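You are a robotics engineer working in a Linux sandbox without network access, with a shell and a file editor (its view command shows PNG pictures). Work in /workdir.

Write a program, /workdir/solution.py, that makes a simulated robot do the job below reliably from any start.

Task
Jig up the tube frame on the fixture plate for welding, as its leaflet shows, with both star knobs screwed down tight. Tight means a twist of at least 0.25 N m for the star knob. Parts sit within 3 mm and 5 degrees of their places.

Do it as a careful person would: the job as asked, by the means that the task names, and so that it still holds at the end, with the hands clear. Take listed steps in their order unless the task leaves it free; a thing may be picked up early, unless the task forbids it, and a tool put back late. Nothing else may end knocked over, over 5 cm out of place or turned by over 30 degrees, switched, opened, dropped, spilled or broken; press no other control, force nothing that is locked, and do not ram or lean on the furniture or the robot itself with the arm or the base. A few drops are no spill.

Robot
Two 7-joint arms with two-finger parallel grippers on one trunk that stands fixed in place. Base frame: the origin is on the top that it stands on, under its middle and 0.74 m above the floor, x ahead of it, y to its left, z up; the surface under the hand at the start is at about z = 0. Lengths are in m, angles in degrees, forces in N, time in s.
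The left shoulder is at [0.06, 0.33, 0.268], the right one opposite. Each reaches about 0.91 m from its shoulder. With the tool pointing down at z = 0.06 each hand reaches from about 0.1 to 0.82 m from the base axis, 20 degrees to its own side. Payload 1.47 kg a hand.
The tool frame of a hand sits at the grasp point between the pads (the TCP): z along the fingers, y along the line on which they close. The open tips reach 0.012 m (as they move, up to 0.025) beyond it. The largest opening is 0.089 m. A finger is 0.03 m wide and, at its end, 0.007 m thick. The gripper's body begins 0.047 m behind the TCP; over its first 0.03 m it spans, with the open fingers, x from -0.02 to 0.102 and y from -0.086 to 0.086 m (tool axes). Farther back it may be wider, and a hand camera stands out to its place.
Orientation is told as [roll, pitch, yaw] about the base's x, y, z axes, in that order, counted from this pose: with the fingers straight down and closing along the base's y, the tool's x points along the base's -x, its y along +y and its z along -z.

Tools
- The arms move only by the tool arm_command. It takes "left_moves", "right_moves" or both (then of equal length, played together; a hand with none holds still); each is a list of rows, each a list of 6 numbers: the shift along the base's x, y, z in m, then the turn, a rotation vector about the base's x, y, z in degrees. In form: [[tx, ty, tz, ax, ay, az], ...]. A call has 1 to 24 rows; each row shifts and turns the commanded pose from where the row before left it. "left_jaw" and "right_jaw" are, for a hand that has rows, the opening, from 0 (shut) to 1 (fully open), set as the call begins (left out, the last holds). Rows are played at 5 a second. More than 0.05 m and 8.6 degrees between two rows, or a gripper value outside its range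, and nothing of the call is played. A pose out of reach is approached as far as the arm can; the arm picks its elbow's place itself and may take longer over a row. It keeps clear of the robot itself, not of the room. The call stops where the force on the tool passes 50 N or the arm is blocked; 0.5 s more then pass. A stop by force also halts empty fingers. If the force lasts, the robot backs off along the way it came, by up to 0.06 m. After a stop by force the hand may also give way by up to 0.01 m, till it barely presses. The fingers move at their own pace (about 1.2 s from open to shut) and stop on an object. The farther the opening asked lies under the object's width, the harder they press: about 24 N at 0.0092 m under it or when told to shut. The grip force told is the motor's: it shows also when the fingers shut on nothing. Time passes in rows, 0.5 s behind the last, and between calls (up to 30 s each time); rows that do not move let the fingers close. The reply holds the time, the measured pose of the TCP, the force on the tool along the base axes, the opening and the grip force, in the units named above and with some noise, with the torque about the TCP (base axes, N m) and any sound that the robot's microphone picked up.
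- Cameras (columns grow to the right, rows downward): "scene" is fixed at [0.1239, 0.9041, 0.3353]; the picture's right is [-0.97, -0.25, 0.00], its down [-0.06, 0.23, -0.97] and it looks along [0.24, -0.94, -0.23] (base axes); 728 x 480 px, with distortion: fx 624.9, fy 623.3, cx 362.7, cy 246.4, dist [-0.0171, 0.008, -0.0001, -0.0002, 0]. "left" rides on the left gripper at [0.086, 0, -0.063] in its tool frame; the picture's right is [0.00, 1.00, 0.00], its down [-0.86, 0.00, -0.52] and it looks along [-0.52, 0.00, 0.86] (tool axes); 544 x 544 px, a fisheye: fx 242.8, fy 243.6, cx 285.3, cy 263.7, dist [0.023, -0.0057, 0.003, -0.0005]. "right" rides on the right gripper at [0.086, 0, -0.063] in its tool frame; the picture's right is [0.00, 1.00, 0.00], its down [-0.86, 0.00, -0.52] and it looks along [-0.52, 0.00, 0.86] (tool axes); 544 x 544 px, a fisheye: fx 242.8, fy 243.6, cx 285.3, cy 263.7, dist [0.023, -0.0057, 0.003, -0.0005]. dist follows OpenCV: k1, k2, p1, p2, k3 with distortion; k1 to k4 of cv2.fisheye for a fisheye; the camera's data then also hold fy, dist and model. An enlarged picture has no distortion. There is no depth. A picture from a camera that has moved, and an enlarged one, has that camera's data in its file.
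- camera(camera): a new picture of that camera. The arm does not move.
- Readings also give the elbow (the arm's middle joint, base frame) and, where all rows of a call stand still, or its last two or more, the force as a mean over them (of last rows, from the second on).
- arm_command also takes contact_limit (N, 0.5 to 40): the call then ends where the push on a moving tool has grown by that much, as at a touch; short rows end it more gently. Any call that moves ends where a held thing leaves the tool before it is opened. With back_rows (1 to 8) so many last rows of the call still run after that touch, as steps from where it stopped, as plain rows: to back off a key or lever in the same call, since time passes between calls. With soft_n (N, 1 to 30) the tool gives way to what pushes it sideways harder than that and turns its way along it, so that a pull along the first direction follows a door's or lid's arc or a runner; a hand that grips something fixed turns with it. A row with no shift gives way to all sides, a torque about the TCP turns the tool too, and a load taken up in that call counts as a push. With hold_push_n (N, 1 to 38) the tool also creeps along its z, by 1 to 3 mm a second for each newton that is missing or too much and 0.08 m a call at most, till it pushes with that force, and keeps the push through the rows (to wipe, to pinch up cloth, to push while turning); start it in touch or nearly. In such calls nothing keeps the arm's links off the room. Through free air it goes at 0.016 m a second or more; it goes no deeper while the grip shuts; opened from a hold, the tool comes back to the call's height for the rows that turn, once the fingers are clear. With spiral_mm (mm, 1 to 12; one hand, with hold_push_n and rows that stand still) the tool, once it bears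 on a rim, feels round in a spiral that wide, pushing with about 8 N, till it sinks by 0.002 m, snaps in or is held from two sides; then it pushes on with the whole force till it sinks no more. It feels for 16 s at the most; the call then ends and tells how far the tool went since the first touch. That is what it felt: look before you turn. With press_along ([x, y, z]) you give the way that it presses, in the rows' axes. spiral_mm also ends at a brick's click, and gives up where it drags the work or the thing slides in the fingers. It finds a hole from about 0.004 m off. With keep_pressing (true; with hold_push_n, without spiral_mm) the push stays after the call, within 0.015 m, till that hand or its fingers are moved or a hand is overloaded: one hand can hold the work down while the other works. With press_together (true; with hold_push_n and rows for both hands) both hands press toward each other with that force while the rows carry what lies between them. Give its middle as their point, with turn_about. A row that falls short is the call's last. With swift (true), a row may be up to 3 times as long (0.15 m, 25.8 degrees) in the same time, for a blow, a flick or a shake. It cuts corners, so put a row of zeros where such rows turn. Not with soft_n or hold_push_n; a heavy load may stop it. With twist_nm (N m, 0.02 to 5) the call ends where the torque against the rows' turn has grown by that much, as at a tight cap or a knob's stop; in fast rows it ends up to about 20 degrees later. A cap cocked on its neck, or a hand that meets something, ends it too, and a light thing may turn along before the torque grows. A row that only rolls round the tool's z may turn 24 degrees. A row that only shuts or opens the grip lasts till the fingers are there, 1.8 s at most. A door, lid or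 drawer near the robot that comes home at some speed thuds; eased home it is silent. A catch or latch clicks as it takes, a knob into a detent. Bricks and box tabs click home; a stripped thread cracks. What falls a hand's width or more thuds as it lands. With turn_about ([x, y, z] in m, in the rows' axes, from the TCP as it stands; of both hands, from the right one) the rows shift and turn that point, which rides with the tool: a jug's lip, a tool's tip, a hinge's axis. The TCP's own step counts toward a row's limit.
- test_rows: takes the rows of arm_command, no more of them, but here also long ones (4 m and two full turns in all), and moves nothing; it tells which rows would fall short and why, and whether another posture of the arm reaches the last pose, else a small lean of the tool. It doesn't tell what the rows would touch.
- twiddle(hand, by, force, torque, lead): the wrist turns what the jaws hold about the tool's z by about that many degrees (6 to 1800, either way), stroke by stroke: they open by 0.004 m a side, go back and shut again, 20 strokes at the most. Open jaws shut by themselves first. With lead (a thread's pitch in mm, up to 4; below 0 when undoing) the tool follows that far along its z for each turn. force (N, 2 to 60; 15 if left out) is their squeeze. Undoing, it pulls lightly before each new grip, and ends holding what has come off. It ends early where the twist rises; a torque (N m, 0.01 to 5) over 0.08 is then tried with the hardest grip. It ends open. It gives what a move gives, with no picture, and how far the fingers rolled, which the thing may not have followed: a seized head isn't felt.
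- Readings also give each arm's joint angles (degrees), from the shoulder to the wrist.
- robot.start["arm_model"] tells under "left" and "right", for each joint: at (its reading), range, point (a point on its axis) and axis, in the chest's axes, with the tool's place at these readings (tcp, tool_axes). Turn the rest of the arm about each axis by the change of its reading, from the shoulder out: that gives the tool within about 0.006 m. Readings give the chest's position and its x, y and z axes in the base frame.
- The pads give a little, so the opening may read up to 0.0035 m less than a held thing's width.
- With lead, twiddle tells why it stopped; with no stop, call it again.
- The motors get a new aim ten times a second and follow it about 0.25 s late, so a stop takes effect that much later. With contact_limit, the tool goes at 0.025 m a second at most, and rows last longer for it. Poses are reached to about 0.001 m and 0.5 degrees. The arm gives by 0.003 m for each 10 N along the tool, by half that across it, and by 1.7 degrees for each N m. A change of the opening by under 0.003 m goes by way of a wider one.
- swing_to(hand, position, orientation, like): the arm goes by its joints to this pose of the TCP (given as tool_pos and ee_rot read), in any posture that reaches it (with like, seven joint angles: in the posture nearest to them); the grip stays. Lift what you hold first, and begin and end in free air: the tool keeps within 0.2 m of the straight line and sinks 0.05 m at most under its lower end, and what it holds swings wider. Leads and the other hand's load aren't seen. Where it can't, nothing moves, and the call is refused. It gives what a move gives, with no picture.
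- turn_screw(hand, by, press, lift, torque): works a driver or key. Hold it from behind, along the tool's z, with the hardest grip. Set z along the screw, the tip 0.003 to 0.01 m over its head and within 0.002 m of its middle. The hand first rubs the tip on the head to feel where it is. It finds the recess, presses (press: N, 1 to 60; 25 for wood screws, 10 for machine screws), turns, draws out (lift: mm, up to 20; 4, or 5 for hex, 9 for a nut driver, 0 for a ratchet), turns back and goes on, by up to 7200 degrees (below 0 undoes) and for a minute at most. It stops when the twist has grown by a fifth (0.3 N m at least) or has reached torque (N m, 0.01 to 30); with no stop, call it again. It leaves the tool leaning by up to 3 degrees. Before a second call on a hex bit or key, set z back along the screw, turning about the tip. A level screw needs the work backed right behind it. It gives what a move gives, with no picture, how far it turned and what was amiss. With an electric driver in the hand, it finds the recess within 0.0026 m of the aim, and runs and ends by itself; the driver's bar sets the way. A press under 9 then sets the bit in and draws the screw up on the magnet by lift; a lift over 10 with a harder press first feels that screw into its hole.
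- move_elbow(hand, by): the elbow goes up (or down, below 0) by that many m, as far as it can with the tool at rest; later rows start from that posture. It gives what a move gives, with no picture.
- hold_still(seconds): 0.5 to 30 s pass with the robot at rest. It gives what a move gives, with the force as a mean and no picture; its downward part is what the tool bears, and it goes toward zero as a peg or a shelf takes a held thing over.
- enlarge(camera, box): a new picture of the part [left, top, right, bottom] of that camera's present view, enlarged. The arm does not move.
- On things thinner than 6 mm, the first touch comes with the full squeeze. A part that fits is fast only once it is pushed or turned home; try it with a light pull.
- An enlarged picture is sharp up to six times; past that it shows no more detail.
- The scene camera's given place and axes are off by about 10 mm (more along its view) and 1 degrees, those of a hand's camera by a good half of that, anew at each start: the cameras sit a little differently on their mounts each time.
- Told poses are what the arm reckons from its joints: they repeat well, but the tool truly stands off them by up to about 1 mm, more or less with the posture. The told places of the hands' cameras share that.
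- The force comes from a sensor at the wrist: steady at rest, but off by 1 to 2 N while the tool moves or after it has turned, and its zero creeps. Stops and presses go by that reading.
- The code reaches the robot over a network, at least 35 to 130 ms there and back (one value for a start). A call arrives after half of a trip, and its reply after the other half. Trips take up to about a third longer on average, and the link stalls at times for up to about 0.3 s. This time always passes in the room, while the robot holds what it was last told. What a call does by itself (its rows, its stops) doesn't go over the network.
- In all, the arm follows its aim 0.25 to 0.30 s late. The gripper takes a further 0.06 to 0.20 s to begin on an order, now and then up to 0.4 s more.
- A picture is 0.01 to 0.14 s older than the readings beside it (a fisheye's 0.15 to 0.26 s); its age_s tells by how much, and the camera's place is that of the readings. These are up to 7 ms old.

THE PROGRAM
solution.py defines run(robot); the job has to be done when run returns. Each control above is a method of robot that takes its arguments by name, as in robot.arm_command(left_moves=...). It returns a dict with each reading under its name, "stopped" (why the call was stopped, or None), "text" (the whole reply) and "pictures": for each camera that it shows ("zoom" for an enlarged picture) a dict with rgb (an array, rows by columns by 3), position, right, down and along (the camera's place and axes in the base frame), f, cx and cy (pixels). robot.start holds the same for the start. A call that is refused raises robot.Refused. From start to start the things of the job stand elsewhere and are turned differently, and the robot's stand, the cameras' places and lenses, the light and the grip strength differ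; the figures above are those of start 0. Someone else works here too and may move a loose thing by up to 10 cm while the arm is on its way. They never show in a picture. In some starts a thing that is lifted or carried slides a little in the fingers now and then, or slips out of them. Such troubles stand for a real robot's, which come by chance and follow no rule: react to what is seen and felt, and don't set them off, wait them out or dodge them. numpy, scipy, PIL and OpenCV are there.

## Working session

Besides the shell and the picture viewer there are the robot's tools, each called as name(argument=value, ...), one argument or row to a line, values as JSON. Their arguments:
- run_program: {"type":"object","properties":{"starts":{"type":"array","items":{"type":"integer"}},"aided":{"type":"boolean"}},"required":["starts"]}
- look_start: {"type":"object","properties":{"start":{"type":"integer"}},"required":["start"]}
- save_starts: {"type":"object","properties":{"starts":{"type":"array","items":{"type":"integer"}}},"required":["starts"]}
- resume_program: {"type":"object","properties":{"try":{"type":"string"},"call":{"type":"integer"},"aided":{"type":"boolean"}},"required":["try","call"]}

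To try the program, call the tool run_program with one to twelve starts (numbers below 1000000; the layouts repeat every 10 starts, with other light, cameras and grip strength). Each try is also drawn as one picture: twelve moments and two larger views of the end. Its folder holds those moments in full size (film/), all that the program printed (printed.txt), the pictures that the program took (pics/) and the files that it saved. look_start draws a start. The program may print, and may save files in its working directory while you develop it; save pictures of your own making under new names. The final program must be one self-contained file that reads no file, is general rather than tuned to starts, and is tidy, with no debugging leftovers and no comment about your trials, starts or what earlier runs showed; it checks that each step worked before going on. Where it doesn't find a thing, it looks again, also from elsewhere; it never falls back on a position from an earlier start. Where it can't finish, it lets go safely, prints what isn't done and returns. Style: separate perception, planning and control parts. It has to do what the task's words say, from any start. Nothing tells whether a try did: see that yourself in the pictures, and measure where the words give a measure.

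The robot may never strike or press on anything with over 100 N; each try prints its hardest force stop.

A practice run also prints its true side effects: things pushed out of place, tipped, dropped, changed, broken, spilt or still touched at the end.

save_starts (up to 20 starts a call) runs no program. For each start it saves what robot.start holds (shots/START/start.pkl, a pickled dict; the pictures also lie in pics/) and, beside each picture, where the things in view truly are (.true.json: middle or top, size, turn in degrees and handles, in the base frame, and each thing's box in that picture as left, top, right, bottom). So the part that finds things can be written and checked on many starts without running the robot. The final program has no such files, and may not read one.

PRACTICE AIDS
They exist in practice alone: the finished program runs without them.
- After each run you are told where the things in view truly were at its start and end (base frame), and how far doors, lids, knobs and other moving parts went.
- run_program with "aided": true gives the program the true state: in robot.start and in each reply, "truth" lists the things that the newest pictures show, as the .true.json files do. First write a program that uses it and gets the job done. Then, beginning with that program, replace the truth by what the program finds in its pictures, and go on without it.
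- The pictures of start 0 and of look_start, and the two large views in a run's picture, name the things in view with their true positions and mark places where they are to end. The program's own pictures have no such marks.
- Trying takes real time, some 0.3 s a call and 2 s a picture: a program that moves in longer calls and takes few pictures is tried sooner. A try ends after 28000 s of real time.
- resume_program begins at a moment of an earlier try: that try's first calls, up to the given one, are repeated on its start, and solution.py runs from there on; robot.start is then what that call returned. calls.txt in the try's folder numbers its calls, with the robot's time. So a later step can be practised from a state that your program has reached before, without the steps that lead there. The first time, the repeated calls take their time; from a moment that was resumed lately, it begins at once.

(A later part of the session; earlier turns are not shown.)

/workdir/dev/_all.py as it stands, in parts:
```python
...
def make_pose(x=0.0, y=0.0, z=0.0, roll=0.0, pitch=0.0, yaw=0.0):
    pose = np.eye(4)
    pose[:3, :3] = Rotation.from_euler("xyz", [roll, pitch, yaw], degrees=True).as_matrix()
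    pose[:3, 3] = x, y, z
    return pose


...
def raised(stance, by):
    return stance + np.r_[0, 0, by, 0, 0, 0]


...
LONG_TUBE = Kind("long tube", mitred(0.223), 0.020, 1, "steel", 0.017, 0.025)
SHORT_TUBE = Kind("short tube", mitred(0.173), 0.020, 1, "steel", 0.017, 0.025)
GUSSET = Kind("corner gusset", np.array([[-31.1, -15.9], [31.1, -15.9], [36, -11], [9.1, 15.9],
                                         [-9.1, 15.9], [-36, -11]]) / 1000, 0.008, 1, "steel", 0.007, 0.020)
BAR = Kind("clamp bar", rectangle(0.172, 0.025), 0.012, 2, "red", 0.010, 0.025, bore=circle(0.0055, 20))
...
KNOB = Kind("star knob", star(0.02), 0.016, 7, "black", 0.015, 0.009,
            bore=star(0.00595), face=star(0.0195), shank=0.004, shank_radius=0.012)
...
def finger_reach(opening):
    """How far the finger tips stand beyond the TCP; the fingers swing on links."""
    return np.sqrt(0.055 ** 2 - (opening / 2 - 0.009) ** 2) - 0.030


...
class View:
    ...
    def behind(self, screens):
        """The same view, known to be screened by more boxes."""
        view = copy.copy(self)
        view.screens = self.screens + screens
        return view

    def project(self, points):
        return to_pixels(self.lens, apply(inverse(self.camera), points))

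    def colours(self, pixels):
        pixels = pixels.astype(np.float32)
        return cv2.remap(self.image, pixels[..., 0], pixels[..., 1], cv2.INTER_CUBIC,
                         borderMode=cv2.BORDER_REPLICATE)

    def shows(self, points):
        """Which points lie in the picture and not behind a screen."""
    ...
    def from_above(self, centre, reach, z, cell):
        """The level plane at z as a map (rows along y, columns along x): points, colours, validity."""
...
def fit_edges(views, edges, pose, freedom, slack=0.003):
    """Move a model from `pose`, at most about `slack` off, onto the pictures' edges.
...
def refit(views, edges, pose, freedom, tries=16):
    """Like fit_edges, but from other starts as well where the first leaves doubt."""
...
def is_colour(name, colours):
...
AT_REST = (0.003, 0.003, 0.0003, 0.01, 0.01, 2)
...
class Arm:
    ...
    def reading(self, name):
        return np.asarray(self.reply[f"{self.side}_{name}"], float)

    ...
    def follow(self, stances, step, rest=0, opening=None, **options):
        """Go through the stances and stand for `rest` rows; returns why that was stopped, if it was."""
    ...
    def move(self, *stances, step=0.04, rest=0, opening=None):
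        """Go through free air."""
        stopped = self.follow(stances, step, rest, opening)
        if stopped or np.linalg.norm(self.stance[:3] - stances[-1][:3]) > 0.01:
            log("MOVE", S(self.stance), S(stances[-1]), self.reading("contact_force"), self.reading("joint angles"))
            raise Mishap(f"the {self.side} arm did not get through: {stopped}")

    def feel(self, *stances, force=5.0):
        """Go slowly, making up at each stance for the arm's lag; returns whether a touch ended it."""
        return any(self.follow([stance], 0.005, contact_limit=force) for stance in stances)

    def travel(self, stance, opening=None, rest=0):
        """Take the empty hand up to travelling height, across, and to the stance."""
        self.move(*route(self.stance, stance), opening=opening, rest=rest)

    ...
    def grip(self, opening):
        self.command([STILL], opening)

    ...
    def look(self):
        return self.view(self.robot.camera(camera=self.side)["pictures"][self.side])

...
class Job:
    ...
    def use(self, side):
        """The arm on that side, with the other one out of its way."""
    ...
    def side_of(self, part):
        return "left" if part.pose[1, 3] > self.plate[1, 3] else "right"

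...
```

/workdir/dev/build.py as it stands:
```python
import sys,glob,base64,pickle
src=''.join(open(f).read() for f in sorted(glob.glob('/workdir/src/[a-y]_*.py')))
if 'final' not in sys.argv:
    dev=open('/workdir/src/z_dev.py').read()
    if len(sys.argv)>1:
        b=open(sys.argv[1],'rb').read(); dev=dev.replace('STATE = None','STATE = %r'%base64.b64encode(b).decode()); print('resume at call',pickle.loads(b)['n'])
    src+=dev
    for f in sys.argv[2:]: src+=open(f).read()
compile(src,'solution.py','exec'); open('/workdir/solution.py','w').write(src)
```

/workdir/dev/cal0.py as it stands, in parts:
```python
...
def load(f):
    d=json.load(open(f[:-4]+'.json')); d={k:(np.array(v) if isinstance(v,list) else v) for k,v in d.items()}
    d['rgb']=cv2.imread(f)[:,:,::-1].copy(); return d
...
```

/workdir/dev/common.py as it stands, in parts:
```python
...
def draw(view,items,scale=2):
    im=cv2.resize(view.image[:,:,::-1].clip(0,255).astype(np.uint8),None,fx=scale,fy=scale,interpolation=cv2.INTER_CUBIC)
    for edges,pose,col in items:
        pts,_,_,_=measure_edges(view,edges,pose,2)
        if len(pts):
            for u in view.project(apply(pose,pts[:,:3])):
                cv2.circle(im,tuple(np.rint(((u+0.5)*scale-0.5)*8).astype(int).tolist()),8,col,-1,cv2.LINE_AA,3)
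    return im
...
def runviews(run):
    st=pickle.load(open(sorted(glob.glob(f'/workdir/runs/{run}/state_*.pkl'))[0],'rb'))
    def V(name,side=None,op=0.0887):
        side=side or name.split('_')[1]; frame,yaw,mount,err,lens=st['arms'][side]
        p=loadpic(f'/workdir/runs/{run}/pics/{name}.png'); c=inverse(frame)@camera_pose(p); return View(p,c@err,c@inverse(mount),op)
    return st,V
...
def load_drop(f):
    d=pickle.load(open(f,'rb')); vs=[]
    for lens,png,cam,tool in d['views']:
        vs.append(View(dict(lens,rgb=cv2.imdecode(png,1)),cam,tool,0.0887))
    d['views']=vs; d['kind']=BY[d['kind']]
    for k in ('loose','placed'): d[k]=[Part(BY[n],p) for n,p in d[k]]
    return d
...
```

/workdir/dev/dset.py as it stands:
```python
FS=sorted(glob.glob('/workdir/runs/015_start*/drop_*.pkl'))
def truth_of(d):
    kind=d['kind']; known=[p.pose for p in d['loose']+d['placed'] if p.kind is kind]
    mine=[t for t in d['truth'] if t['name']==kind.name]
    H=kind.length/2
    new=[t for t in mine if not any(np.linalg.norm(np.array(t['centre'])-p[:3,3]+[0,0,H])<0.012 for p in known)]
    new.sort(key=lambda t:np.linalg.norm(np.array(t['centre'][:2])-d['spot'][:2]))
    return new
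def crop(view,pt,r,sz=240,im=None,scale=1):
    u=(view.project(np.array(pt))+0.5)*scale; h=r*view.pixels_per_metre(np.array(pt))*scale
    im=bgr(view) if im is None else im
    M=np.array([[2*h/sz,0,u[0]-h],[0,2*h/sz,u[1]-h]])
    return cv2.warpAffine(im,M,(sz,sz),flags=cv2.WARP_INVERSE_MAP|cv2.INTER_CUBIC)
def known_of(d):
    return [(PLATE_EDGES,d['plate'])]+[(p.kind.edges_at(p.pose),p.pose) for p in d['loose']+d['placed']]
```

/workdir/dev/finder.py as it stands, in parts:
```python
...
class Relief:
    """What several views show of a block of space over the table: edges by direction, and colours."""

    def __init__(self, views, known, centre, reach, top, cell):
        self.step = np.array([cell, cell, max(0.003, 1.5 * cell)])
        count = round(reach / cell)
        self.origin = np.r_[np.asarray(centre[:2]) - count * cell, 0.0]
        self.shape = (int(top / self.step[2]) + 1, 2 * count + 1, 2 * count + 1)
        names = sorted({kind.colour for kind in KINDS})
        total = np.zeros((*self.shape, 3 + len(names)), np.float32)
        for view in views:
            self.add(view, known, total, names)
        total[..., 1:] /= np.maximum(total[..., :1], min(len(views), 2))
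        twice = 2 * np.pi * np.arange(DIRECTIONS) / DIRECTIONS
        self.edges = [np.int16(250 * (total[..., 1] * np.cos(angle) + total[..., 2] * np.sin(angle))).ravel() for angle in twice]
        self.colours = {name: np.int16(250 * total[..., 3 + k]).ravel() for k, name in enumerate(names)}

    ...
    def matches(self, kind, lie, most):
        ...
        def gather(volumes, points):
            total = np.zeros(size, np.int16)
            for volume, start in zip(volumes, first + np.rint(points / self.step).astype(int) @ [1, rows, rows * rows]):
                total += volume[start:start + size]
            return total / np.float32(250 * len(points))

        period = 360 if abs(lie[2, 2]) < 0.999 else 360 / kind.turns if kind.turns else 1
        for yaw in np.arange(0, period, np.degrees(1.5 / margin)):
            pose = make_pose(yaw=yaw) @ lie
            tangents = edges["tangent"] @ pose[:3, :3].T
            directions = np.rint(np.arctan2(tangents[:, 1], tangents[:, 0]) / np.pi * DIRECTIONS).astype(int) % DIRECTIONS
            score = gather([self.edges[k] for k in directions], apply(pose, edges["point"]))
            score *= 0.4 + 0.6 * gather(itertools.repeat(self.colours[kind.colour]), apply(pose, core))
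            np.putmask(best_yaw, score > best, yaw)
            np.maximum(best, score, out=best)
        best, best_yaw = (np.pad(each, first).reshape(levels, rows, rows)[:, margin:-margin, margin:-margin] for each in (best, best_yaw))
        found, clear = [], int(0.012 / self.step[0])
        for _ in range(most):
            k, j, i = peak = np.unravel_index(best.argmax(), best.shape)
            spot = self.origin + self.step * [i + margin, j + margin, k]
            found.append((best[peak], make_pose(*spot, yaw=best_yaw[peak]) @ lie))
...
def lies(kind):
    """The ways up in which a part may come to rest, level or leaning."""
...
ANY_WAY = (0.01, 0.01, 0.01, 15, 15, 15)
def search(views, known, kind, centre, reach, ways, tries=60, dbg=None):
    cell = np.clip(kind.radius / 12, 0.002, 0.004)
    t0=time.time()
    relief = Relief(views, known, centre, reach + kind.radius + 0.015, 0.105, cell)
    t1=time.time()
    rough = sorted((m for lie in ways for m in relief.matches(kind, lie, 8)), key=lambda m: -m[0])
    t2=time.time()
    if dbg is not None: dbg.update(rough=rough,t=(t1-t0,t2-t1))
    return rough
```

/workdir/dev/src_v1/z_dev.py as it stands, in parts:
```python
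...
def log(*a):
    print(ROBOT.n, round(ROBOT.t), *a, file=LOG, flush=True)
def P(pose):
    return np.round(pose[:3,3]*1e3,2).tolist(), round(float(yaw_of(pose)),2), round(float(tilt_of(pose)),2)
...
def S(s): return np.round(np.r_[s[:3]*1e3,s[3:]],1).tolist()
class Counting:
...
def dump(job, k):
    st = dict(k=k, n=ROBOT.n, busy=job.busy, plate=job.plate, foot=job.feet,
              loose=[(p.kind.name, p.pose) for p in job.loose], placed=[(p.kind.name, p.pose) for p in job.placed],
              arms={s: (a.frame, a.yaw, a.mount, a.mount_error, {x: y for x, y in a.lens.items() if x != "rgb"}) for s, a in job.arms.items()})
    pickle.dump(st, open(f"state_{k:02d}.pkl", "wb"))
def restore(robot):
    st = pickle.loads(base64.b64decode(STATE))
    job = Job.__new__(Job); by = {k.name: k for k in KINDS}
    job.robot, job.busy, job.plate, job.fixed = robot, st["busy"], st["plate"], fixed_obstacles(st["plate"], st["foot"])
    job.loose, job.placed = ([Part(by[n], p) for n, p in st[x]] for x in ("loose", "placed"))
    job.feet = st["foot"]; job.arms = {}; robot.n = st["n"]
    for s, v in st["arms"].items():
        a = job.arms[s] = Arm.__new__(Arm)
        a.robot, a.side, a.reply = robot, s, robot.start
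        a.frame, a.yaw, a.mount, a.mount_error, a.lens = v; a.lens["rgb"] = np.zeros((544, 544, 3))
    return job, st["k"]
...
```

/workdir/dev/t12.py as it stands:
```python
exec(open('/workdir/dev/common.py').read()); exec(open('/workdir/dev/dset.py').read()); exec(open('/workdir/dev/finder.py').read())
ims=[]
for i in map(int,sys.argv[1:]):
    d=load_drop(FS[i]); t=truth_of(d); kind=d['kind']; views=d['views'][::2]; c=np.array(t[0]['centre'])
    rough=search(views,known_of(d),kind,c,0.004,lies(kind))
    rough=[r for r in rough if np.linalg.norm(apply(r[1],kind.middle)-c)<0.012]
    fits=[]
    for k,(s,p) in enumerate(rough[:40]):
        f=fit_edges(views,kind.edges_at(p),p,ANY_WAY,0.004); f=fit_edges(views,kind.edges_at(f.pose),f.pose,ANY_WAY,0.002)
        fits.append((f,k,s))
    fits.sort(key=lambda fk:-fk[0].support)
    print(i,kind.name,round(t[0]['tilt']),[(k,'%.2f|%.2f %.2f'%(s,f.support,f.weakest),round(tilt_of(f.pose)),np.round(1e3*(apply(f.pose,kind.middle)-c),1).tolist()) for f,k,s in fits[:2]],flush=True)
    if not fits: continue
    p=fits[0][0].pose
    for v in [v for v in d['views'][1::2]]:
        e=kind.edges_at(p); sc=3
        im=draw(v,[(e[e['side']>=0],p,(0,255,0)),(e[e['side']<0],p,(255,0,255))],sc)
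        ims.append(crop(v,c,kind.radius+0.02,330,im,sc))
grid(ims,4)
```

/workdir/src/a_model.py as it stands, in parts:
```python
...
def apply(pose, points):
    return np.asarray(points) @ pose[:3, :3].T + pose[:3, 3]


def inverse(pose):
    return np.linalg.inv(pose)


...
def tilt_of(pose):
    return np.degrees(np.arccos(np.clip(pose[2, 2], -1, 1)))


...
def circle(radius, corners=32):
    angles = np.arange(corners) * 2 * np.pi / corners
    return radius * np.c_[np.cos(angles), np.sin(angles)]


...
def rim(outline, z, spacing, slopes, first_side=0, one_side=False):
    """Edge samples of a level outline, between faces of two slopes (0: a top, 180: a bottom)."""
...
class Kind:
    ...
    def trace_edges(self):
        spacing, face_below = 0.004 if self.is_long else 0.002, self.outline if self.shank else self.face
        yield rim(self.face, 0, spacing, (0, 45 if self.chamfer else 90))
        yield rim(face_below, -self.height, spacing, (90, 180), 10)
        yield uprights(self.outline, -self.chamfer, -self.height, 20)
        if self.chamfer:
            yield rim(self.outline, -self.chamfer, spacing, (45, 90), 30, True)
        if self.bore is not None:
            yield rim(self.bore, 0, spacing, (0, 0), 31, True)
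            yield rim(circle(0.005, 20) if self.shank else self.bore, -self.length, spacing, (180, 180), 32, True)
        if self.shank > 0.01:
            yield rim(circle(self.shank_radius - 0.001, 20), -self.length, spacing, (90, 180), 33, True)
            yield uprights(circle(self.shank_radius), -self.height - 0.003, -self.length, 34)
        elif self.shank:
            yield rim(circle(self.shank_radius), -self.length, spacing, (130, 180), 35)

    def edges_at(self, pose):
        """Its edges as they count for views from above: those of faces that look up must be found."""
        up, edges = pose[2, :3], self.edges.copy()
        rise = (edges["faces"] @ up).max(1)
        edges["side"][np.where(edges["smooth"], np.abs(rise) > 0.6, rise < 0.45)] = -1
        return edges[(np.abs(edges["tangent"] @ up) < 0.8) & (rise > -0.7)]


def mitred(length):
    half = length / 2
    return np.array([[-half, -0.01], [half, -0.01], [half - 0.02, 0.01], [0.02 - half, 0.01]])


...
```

View /workdir/dev/a.png

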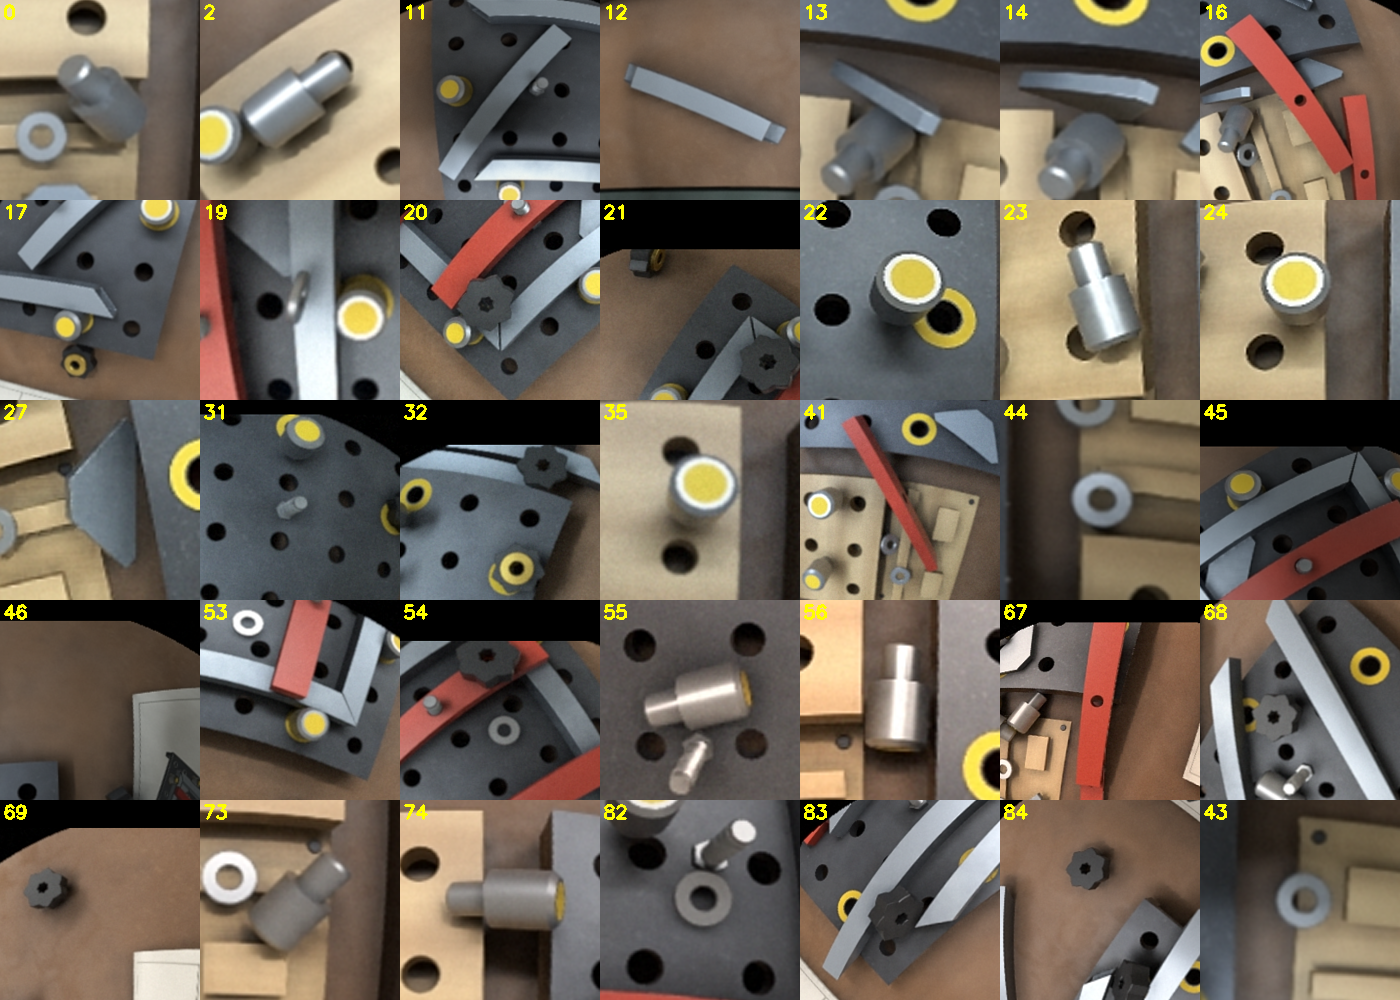

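```bash
cd /workdir && sed -i 's/pts\[:,:3\]/pts["point"]/' dev/common.py && python3 dev/t12.py 2 55 56 14
```

```text
2 stop pin 90 [(6, '0.21|0.84 0.42', 88, [-0.7, 0.8, 2.2]), (7, '0.21|0.54 0.31', 28, [-6.6, -6.6, -6.6])]
55 stop pin 90 [(0, '0.34|0.86 0.64', 89, [-0.5, -1.0, 1.8]), (1, '0.26|0.84 0.71', 89, [-0.4, -1.0, 1.7])]
56 stop pin 90 [(0, '0.27|0.82 0.64', 89, [-0.3, -0.3, 1.6]), (2, '0.20|0.79 0.55', 88, [-0.1, -0.3, 1.5])]
14 corner gusset 90 [(1, '0.29|0.93 0.75', 89, [-1.6, 0.5, 1.3]), (2, '0.28|0.93 0.75', 89, [-1.6, 0.5, 1.3])]
```

View /workdir/dev/a.png

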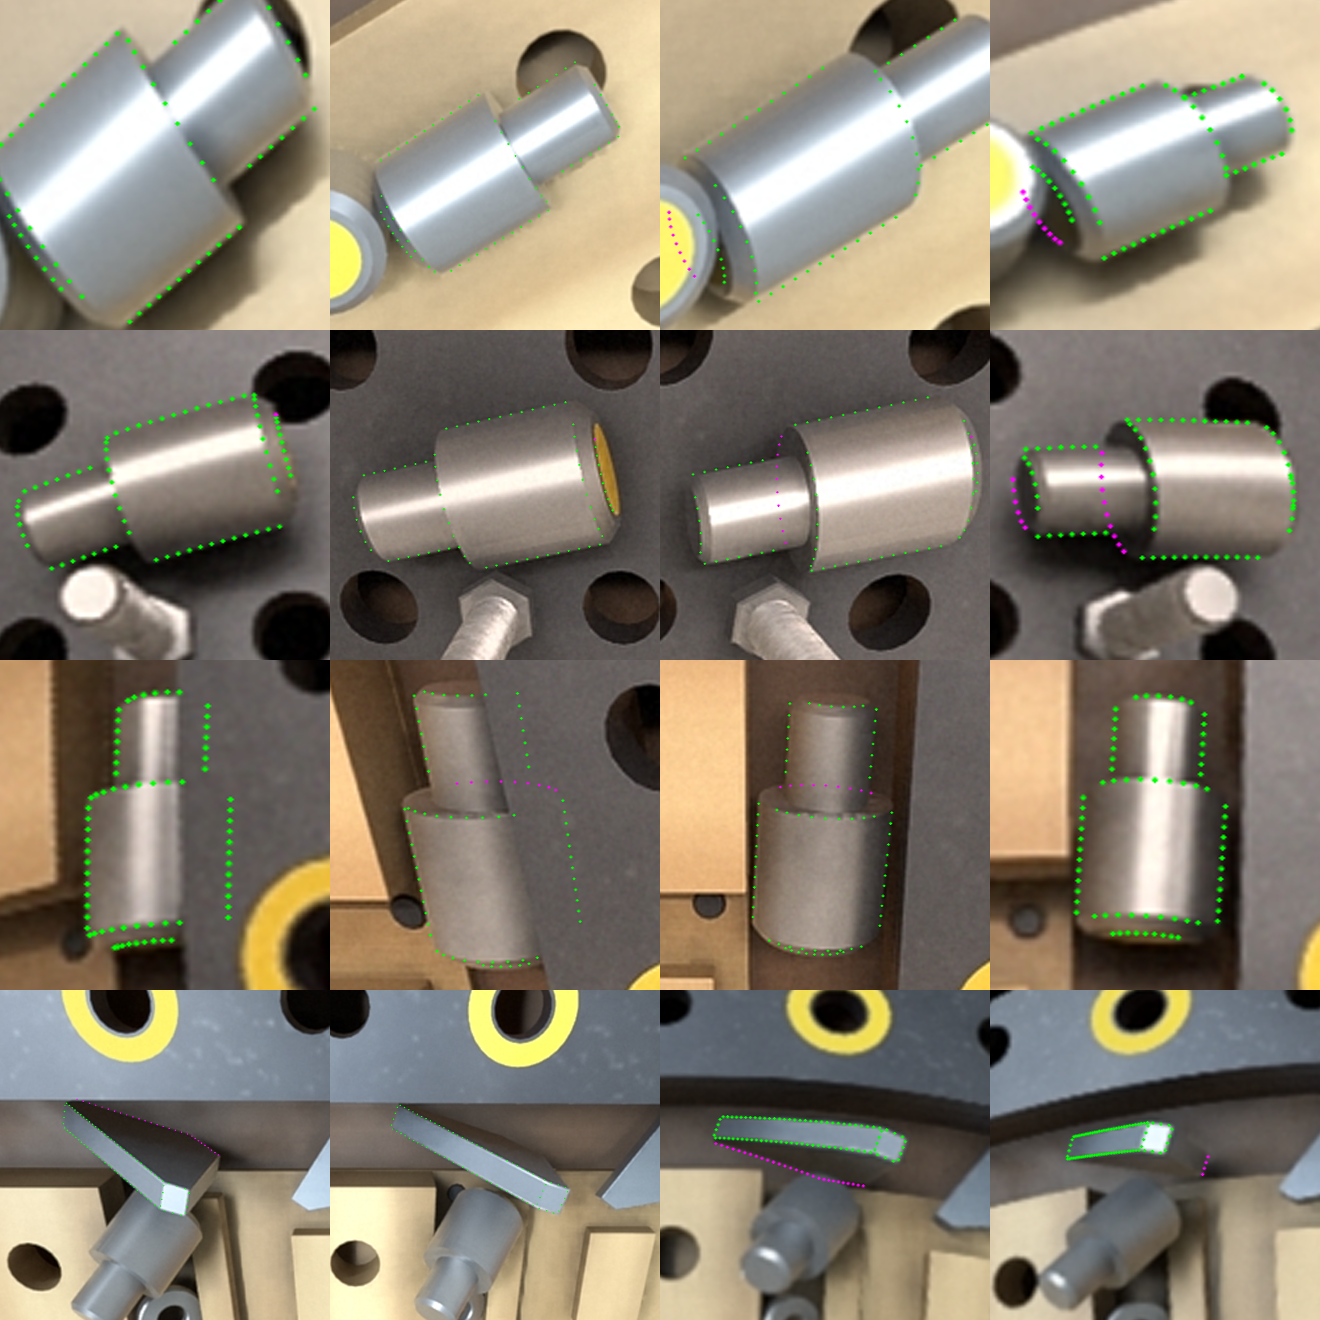

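```bash
cd /workdir && python3 - <<'E'
s=open('src/a_model.py').read()
s=s.replace('''        yield rim(self.face, 0, spacing, (0, 45 if self.chamfer else 90))
''','''        yield rim(self.face, 0, spacing, (0, 0 if self.chamfer else 90))
''')
s=s.replace('''            yield rim(self.outline, -self.chamfer, spacing, (45, 90), 30, True)
''','''            yield rim(circle(self.radius - self.chamfer), -0.0003, spacing, (0, 45), 29, True)
            yield rim(self.outline, -self.chamfer, spacing, (45, 90), 30, True)
''')
a=s.index('    def edges_at'); b=s.index('def mitred')
s=s[:a]+'''    def edges_at(self, pose):
        """Its edges as they count in this pose: marks on top and the outline from above must be found."""
        up, edges = pose[2, :3], self.edges.copy()
        low, high = np.sort(edges["faces"] @ up).T
        needed = np.where(edges["smooth"], np.abs(high) < 0.6, (high > 0.45) & ((low < 0.45) | (low == high)))
        edges["side"][~needed] = -1
        return edges[(np.abs(edges["tangent"] @ up) < 0.8) & (high > -0.7)]


'''+s[b:]
open('src/a_model.py','w').write(s)
s=open('dev/finder.py').read()
s=s.replace('def __init__(self, views, known, centre','def __init__(self, views, known, solids, centre')
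s=s.replace('''        twice = 2''','''        points = self.origin + self.step * np.moveaxis(np.indices(self.shape)[::-1], 0, -1)
        for pose, (low, high) in solids:
            local = apply(inverse(pose), points)
            total[np.all((local > low + 0.002) & (local < high - 0.002), axis=-1), 3:] = -1
        twice = 2''')
s=s.replace('def search(views, known, kind','def search(views, known, solids, kind').replace('Relief(views, known,','Relief(views, known, solids,')
s=s.replace("score *= 0.4 + 0.6 * gather(itertools.repeat(self.colours[kind.colour]), apply(pose, core))","score *= np.maximum(0, CF + (1-CF) * gather(itertools.repeat(self.colours[kind.colour]), apply(pose, core)))")
s+='''
CF=0.2
def verify(views, kind, rough, most=120):
    fits=[]
    for k,(s,p) in enumerate(rough[:most]):
        f=fit_edges(views,kind.edges_at(p),p,ANY_WAY,0.004)
        if f.support>0.55:
            f=fit_edges(views,kind.edges_at(f.pose),f.pose,ANY_WAY,0.002); f.rank=k; fits.append(f)
    fits.sort(key=lambda f:-f.support-0.3*f.weakest)
    kept=[]
    for f in fits:
        if not any(np.linalg.norm(apply(g.pose,kind.cloud)-apply(f.pose,kind.middle),axis=1).min()<0.008 for g in kept): kept.append(f)
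    return kept
def colour_share(views,kind,pose):
    pts=apply(pose,kind.core); c=[is_colour(kind.colour,v.colours(v.project(pts[v.shows(pts)])[None]))[0] for v in views if v.shows(pts).any()]
    return np.concatenate(c).mean() if c else 0
'''
open('dev/finder.py','w').write(s)
E
cat >> dev/dset.py <<'E'
def solids_of(d):
    return [(d['plate'],(np.array([-.125,-.15,-.04]),np.array([.125,.15,0])))]+[p.screen for p in d['loose']+d['placed']]
E
cat > dev/t11.py <<'E'
exec(open('/workdir/dev/common.py').read()); exec(open('/workdir/dev/dset.py').read()); exec(open('/workdir/dev/finder.py').read())
for i in map(int,sys.argv[1:]):
    d=load_drop(FS[i]); t=truth_of(d); kind=d['kind']; views=d['views'][::2]; t0=time.time()
    rough=search(views,known_of(d),solids_of(d),kind,d['spot'],0.14,lies(kind))
    fits=verify([v.behind(solids_of(d)[:1]) for v in views],kind,rough)
    allt=[x for x in d['truth'] if x['name']==kind.name]
    out=[]
    for f in fits:
        m=apply(f.pose,kind.middle); j=min(allt,key=lambda x:np.linalg.norm(x['centre']-m)) if allt else None
        ok=j is not None and np.linalg.norm(j['centre']-m)<0.006 and min(abs(tilt_of(f.pose)-j['tilt']),abs(180-tilt_of(f.pose)-j['tilt']) if not kind.shank else 99)<8
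        tag='?' if not allt else ('NEW' if t and j is t[0] else 'ok') if ok else 'X'
        if tag=='ok': continue
        if tag=='NEW' or f.support>0.68: out.append('%s#%d %.2f %.2f c%.1f t%d'%(tag,f.rank,f.support,f.weakest,colour_share([v.behind(solids_of(d)[:1]) for v in views],kind,f.pose),tilt_of(f.pose)))
    print(i,kind.name[-4:],round(t[0]['tilt']) if t else None,'' if any('NEW' in o for o in out) or not t else 'MISS',' | '.join(out[:3]),flush=True)
    pickle.dump([(f.pose,f.support,f.weakest) for f in fits],open(f'/tmp/fit_{i}.pkl','wb'))
E
export OMP_NUM_THREADS=1 OPENBLAS_NUM_THREADS=1
python3 -c "
import pickle,glob
print([round(1e3*pickle.load(open(sorted(glob.glob(f'runs/015_start{s}/drop*'))[0],'rb'))['plate'][2,3],1) for s in (11,12,13,16,17,18,19,20)])"
(python3 dev/t11.py 0 2 11 12 13 14 16 17 18 19 20 21 22 23 24 26 27 28 30 31 32 33 35 37 39 41 > dev/o1.txt &  python3 dev/t11.py 43 44 45 46 51 52 53 54 55 56 58 59 60 61 63 65 67 68 69 72 73 74 77 81 82 83 > dev/o2.txt; wait); cat dev/o1.txt dev/o2.txt
```

```text
[np.float64(35.8), np.float64(35.0), np.float64(35.6), np.float64(35.7), np.float64(35.8), np.float64(34.8), np.float64(36.2), np.float64(35.9)]
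0  pin 132  NEW#34 0.84 0.56 c1.0 t133
2  pin 90 MISS X#5 0.73 0.50 c1.0 t78
11 tube 90  NEW#0 1.00 0.98 c1.0 t89
12 tube 90  NEW#12 0.79 0.48 c1.0 t88
13 sset 103 MISS X#72 1.00 1.00 c0.0 t81 | X#93 0.71 0.50 c0.8 t83 | X#2 0.70 0.38 c0.3 t102
14 sset 90  NEW#95 0.99 0.93 c0.7 t89 | X#32 0.74 0.54 c0.0 t85 | X#44 0.73 0.54 c0.0 t80
16  bar 166  NEW#3 1.00 0.99 c0.9 t13
17 knob None  ?#24 0.94 0.82 c0.7 t179 | ?#20 0.70 0.50 c0.9 t76 | ?#40 0.70 0.42 c0.9 t62
18 sher 180  NEW#27 0.71 0.53 c0.7 t1
19 sher 90 MISS X#16 1.00 1.00 c0.0 t107 | X#35 0.75 0.75 c0.0 t23 | X#13 0.78 0.33 c0.0 t113
20 knob None  ?#52 0.88 0.85 c0.7 t20 | ?#5 0.76 0.63 c0.8 t91
21 knob None  ?#49 0.91 0.86 c0.7 t20 | ?#4 0.89 0.75 c0.8 t89 | ?#36 0.82 0.62 c1.0 t69
22  pin 0  NEW#2 0.97 0.86 c0.5 t0
23  pin 90  NEW#0 0.91 0.73 c1.0 t89 | X#42 0.70 0.30 c0.7 t104
24  pin 0  NEW#3 0.99 0.95 c0.5 t0
26 tube 90  NEW#0 1.00 1.00 c1.0 t89 | X#47 0.82 0.29 c0.9 t3
27 sset 27  NEW#5 0.95 0.75 c1.0 t26 | X#113 0.73 0.50 c0.9 t63 | X#47 0.70 0.56 c0.2 t83
28 sset 23  X#12 0.90 0.76 c0.0 t97 | NEW#115 0.81 0.50 c1.0 t21 | X#13 0.77 0.47 c0.0 t74
30  bar 0  NEW#1 0.99 0.94 c0.8 t0
31 knob None  ?#42 0.86 0.77 c0.6 t179 | ?#70 0.74 0.42 c0.0 t105 | ?#30 0.71 0.31 c0.4 t83
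32 knob None  ?#36 0.87 0.73 c0.7 t178 | ?#6 0.71 0.55 c1.0 t169 | ?#102 0.68 0.24 c0.4 t80
33  pin 0  NEW#7 0.95 0.76 c0.5 t0
35  pin 0  NEW#7 0.98 0.92 c0.6 t0 | X#85 0.69 0.50 c0.9 t119
37 tube 90  NEW#8 1.00 1.00 c0.9 t89 | X#0 0.83 0.32 c0.7 t0
39 sset 180  NEW#0 0.99 0.92 c1.0 t0
41  bar 98  NEW#0 0.86 0.67 c1.0 t97
43 sher 180  NEW#0 1.00 0.99 c1.0 t0 | X#5 0.87 0.33 c0.0 t110 | X#4 0.78 0.33 c0.0 t111
44 sher 151  NEW#6 0.94 0.78 c1.0 t27 | X#15 0.89 0.67 c0.0 t110 | X#16 0.87 0.33 c0.0 t69
45 knob None  ?#0 0.99 0.97 c0.9 t1
46 knob None  ?#0 0.98 0.93 c0.8 t0 | ?#13 0.88 0.80 c1.0 t89
51 sher 180  NEW#0 0.98 0.93 c1.0 t1
52 sher 0  NEW#1 1.00 1.00 c1.0 t3
53 knob None  ?#4 0.88 0.75 c0.6 t178 | ?#17 0.70 0.51 c0.9 t76 | ?#98 0.70 0.47 c0.7 t113
54 knob None  ?#1 0.88 0.80 c0.8 t4 | ?#2 0.83 0.64 c0.8 t177
55  pin 90  NEW#21 0.84 0.54 c1.0 t91
56  pin 90  NEW#4 0.81 0.59 c0.8 t89 | X#27 0.72 0.43 c0.7 t99
58  pin 90 MISS X#42 0.79 0.50 c1.0 t62 | X#41 0.75 0.55 c0.6 t22 | X#63 0.71 0.59 c0.6 t165
59  pin 92  NEW#2 0.87 0.46 c0.9 t91 | X#17 0.74 0.30 c1.0 t95
60  pin 90  NEW#12 0.75 0.57 c0.8 t89 | X#102 0.69 0.49 c0.4 t172
61 tube 0  NEW#0 1.00 1.00 c0.9 t0
63 tube 90  NEW#61 0.87 0.50 c0.9 t88 | X#42 0.78 0.15 c1.0 t2 | X#3 0.78 0.11 c1.0 t2
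65 sset 180  X#76 1.00 1.00 c0.0 t69 | NEW#1 0.99 0.97 c1.0 t1 | X#98 0.76 0.56 c0.7 t82
67  bar 14  NEW#0 0.97 0.87 c1.0 t14
68 knob None  ?#22 0.88 0.86 c0.7 t1
69 knob None  ?#29 0.91 0.88 c1.0 t0 | ?#53 0.79 0.38 c1.0 t75 | ?#73 0.75 0.41 c1.0 t85
72  pin 90  NEW#11 0.89 0.73 c0.9 t89
73  pin 115  NEW#18 0.93 0.86 c0.8 t114
74  pin 68  NEW#12 0.93 0.79 c0.8 t67
77 tube 90  NEW#0 1.00 1.00 c1.0 t89
81  bar 13  NEW#1 0.99 0.94 c1.0 t13
82 sher 165  NEW#3 0.88 0.70 c1.0 t11 | X#5 0.75 0.60 c1.0 t71 | X#7 0.75 0.60 c0.9 t89
83 knob None  ?#114 0.86 0.72 c1.0 t60 | ?#112 0.76 0.51 c0.4 t112 | ?#41 0.70 0.56 c0.5 t71
```

```bash
cd /workdir && ls runs/015_start19/pics | head -40 | tr '\n' ' ' && cat > dev/t13.py <<'E'
exec(open('/workdir/dev/common.py').read())
st,V=runviews(sys.argv[1])
names=[os.path.basename(f)[:-4] for f in sorted(glob.glob(f'/workdir/runs/{sys.argv[1]}/pics/*.png')) if 'scene' not in f and 'zoom' not in f][2:18]
acc=None
for n in names:
    v=V(n); pts,col,valid=v.from_above([0.3,0.0],0.6,0.0,0.001)
    w=valid*np.exp(-np.linalg.norm(pts[...,:2]-v.camera[:2,3],axis=2)/0.012)
    if acc is None: acc=np.zeros(col.shape); W=np.zeros(w.shape)
    acc+=col*w[...,None]; W+=w
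im=(acc/(W[...,None]+1e-60)).clip(0,255).astype(np.uint8)[:,150:1000,::-1].copy()
im=np.ascontiguousarray(im.transpose(1,0,2)[::-1,::-1])
for x in np.arange(-0.1,0.7,0.1):
    r=int(849-(x+0.15)*1000); cv2.line(im,(0,r),(1200,r),(0,255,0),1); cv2.putText(im,'%.1f'%x,(2,r),0,0.5,(0,255,255))
for y in np.arange(-0.5,0.6,0.1):
    c=int(600-y*1000); cv2.line(im,(c,0),(c,850),(0,255,0),1); cv2.putText(im,'%.1f'%y,(c,12),0,0.5,(0,255,255))
cv2.imwrite('/workdir/dev/a.png',im)
E
python3 dev/t13.py 015_start19
```

```text
000_left.json 000_left.png 000_right.json 000_right.png 000_scene.json 000_scene.png 003_left.json 003_left.png 006_left.json 006_left.png 008_left.json 008_left.png 011_left.json 011_left.png 015_left.json 015_left.png 017_left.json 017_left.png 020_left.json 020_left.png 022_left.json 022_left.png 026_right.json 026_right.png 029_right.json 029_right.png 031_right.json 031_right.png 034_right.json 034_right.png 038_right.json 038_right.png 040_right.json 040_right.png 043_right.json 043_right.png 045_right.json 045_right.png 049_zoom.json 049_zoom.png 
```

View /workdir/dev/a.png

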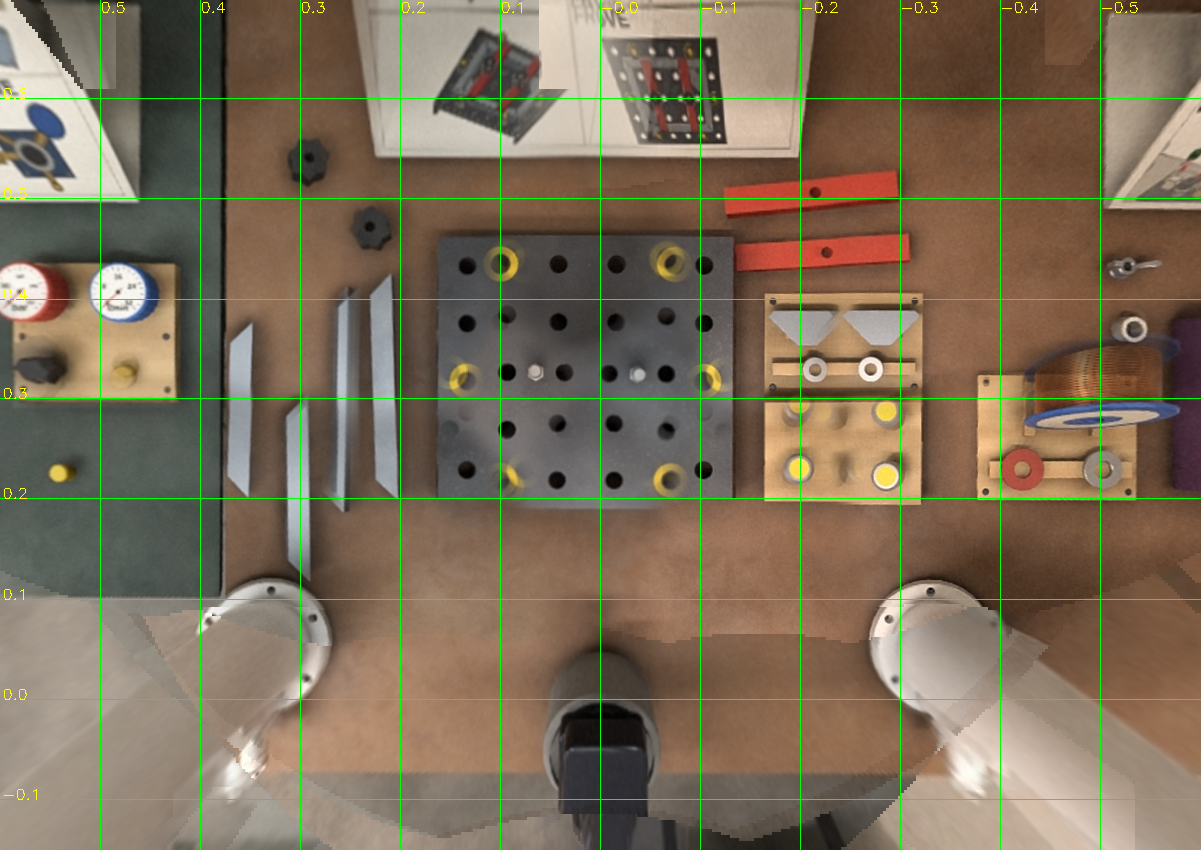

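```bash
cd /workdir && sed -i 's/a.frame, a.yaw, a.mount, a.mount_error, a.lens = v;/a.frame, a.yaw, a.mount, a.mount_error, a.lens, a.home = (*v, None)[:6];/; s/if x != "rgb"}) for s, a in job.arms.items/if x != "rgb"}, a.home) for s, a in job.arms.items/' src/z_dev.py && cat > dev/x_drag.py <<'E'

def run(robot):
    global ROBOT
    ROBOT = robot = Counting(robot)
    job, _ = restore(robot)
    def truth(arm, kind, near):
        ts = [t for t in robot.camera(camera=arm.side).get("truth", []) if t["name"] == kind.name]
        return [(np.round(1e3*np.array(t["centre"]),1).tolist(), t["yaw"], t["tilt"]) for t in sorted(ts, key=lambda t: np.linalg.norm(np.array(t["centre"][:2]) - near[:2]))[:1]]
    for kind, force, way in ((LONG_TUBE, 3, (0, -0.02)), (SHORT_TUBE, 8, (0.03, 0)), (KNOB, 4, (0.03, 0)), (BAR, 4, (0, -0.03)), (BAR, 10, (0, -0.03)), (GUSSET, 3, (0.008, 0))):
        parts = sorted((p for p in job.loose if p.kind is kind), key=lambda p: abs(p.pose[1, 3]))
        part = parts[force == 10]
        arm = job.use(job.side_of(part))
        top = np.r_[part.pose[:3, 3] + [0, 0, finger_reach(0)], 0, 0, 0]
        if kind is BAR: top[:2] += 0.02 * part.pose[:2, 0]
        arm.travel(raised(top, 0.03), opening=0, rest=3); arm.grip(0)
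        log(kind.name, force, "before", P(part.pose), truth(arm, kind, top))
        log(arm.feel(raised(top, 0.008), raised(top, -0.005), force=3), S(arm.stance - top), arm.reading("contact_force"))
        end = arm.stance + np.r_[way, 0, 0, 0, 0]
        log(arm.follow([end], 0.005, hold_push_n=force), S(arm.stance - top), arm.reading("contact_force"))
        arm.move(raised(arm.stance, 0.08), rest=3)
        log("after", truth(arm, kind, top))
        if kind is KNOB: log([P(f.pose) for f in [refit([arm.look()], KNOB.edges_at(part.pose), make_pose(*way) @ part.pose, AT_REST)]])
E
python3 dev/build.py runs/014_start4/state_00.pkl dev/x_drag.py
```

```text
resume at call 36
```

resume_program(
  try="014_start4",
  call=36,
  aided=true,
)

```text
start 4: the program ran to its end; ended at 148 s after 51 calls; force stops 0; side effects: none; picture: runs/016_start4/film.png
truly, at the start (base frame, m): stop pin middle [0.227, -0.19, 0.029], turned -90.0 degrees; stop pin middle [0.227, -0.242, 0.029], turned -90.0 degrees; stop pin middle [0.227, -0.294, 0.029], turned -90.0 degrees; stop pin middle [0.279, -0.19, 0.029], turned -90.0 degrees; stop pin middle [0.279, -0.242, 0.029], turned -90.0 degrees; stop pin middle [0.279, -0.294, 0.029], turned -90.0 degrees; long tube middle [0.334, 0.208, 0.01], turned 6.0 degrees; short tube middle [0.352, 0.312, 0.01], turned -1.0 degrees; corner gusset middle [0.373, -0.202, 0.016], turned -90.0 degrees; clamp bar middle [0.442, -0.257, 0.006], turned 0.0 degrees; clamp washer middle [0.334, -0.21, 0.014], turned -90.0 degrees; long tube middle [0.312, 0.261, 0.01], turned 1.0 degrees; short tube middle [0.302, 0.359, 0.01], turned -4.0 degrees; corner gusset middle [0.373, -0.282, 0.016], turned -90.0 degrees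; clamp bar middle [0.494, -0.233, 0.006], turned -2.0 degrees; clamp washer middle [0.334, -0.272, 0.014], turned -90.0 degrees
truly, at the end (base frame, m): stop pin middle [0.227, -0.19, 0.029], turned -90.0 degrees; stop pin middle [0.227, -0.242, 0.029], turned -90.0 degrees; stop pin middle [0.227, -0.294, 0.029], turned -90.0 degrees; stop pin middle [0.279, -0.19, 0.029], turned -90.0 degrees; stop pin middle [0.279, -0.242, 0.029], turned -90.0 degrees; stop pin middle [0.279, -0.294, 0.029], turned -90.0 degrees; long tube middle [0.335, 0.194, 0.01], turned 9.0 degrees; short tube middle [0.381, 0.311, 0.01], turned -2.0 degrees; corner gusset middle [0.38, -0.201, 0.016], turned -90.0 degrees; clamp bar middle [0.444, -0.285, 0.006], turned -1.0 degrees; clamp washer middle [0.334, -0.21, 0.014], turned -90.0 degrees; long tube middle [0.312, 0.261, 0.01], turned 1.0 degrees; short tube middle [0.302, 0.359, 0.01], turned -4.0 degrees; corner gusset middle [0.373, -0.282, 0.016], turned -90.0 degrees; clamp bar middle [0.495, -0.251, 0.006], turned -3.0 degrees; clamp washer middle [0.334, -0.272, 0.014], turned -90.0 degrees
```

```bash
cd /workdir && cut -c1-260 runs/016_start4/log.txt | grep -v TEXT; grep TEXT runs/016_start4/log.txt | cut -c1-300 | head -8
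```

```text
40 89 long tube 3 before ([333.01, 208.15, 21.36], 6.33, 0.0) [([334.0, 208.0, 10.0], 6.0, 0)]
42 92 True [-0.2, 0.3, -1.3, -0.2, -0.2, 0.2] [-0.1  0.7  0.8]
43 93 None [0.2, -19.6, -1.3, -0.1, -0.1, 0.2] [0.  2.2 3.4]
45 95 after [([335.0, 194.0, 10.0], 9.0, 0)]
48 98 short tube 8 before ([351.05, 311.71, 21.05], -1.55, 0.0) [([352.0, 312.0, 10.0], -1.0, 0)]
50 101 True [-0.1, -0.0, -0.9, -0.5, 0.0, -0.3] [ 0.4 -0.3 -0.1]
51 103 None [31.1, -0.3, -1.0, -0.5, 0.1, -0.2] [-4.5 -0.6 11.3]
53 105 after [([381.0, 311.0, 10.0], -2.0, 0)]
56 109 star knob 4 before ([489.29, 144.15, 21.06], 31.33, 0.0) []
58 112 True [0.8, -0.2, -0.7, -0.1, -0.2, 0.0] [0.2 0.2 0.4]
59 114 None [29.9, -0.1, -0.8, -0.1, 0.0, -0.1] [-1.3 -0.2  5.7]
61 115 after []
62 115 [([523.78, 148.69, 21.17], 35.97, 0.01)]
66 122 clamp bar 4 before ([492.04, -232.56, 15.3], 88.05, 0.0) [([494.0, -233.0, 6.0], -2.0, 0)]
68 125 True [1.0, -0.4, -1.8, 0.0, 0.0, -0.1] [-0.3 -0.1  0.3]
69 127 None [1.1, -30.0, -1.6, 0.1, -0.1, -0.1] [0.5 1.2 4.9]
71 129 after [([495.0, -251.0, 6.0], -3.0, 0)]
74 132 clamp bar 10 before ([440.76, -256.64, 14.87], 90.11, 0.0) [([442.0, -257.0, 6.0], 0.0, 0)]
76 135 True [-0.2, 0.0, -1.5, 0.0, 0.0, -0.1] [-0.9 -0.2  1.3]
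77 137 None [2.3, -29.0, -1.5, 0.2, -0.3, -0.1] [1.6 1.1 8.9]
79 139 after [([444.0, -285.0, 6.0], -1.0, 0)]
82 142 corner gusset 3 before ([372.08, -201.43, 21.9], 90.05, 0.0) [([373.0, -202.0, 16.0], -90.0, 0)]
84 146 True [0.4, -0.6, -0.9, -0.1, -0.1, -0.1] [-0.4 -0.4  1.2]
85 146 None [8.5, 0.3, -1.0, 0.0, -0.1, -0.2] [-0.5 -0.9  3.6]
87 148 after [([380.0, -201.0, 16.0], -90.0, 0)]
```

```bash
cd /workdir && cat runs/01[345]_start*/log.txt | grep " plan " | python3 -c "
import sys,re,collections
d=collections.defaultdict(list)
for l in sys.stdin:
    m=re.search(r'plan (\w+ \w+) .*clear \[(.*), (.*)\] (\d+)',l); d[m[1]].append((float(m[2]),float(m[3]),int(m[4])))
for k,v in d.items(): print(k,len(v),'take',sorted(x[0] for x in v)[:7],'put',sorted(x[1] for x in v)[:5],'refused',sorted(x[2] for x in v)[-4:])
"; grep -h "in hand" runs/01[345]_start*/log.txt | grep -E "sup 0\.[0-8]" | cut -c1-150 | head; grep -n -B3 -A3 "sup 0.87" runs/014_start0/log.txt | grep -A3 -B3 "in hand" | cut -c1-200 | head -20
```

```text
stop pin 85 take [10.7, 10.8, 10.8, 10.9, 10.9, 10.9, 10.9] put [20.0, 20.0, 20.0, 20.0, 20.0] refused [0, 0, 0, 0]
long tube 27 take [-0.4, -0.3, -0.1, -0.1, 1.7, 1.7, 6.3] put [20.0, 20.0, 20.0, 20.0, 20.0] refused [0, 0, 0, 0]
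short tube 24 take [2.6, 4.6, 4.8, 6.0, 7.1, 7.2, 9.5] put [7.9, 8.0, 8.2, 8.3, 8.3] refused [0, 0, 3, 3]
corner gusset 22 take [0.9, 1.0, 1.0, 1.0, 1.0, 1.0, 1.0] put [-0.7, -0.7, -0.7, -0.7, -0.7] refused [0, 0, 0, 0]
clamp bar 22 take [9.2, 10.8, 10.9, 12.4, 13.0, 13.0, 14.7] put [9.5, 9.5, 9.5, 9.5, 9.5] refused [0, 0, 0, 0]
clamp washer 21 take [7.5, 7.5, 17.2, 20.0, 20.0, 20.0, 20.0] put [0.0, 0.2, 0.4, 1.2, 9.0] refused [0, 0, 0, 0]
star knob 22 take [4.6, 7.9, 11.3, 11.6, 19.8, 20.0, 20.0] put [15.0, 15.0, 15.0, 15.0, 15.0] refused [0, 0, 0, 0]
248 368   in hand ([-3.62, 0.26, 2.74], -0.79, 2.01) sup 0.87 weak 0.79 sides 1.00 views 1
443 739   in hand ([2.3, 0.05, -2.55], -1.15, 0.38) sup 0.84 weak 0.57 sides 1.00 views 1
```

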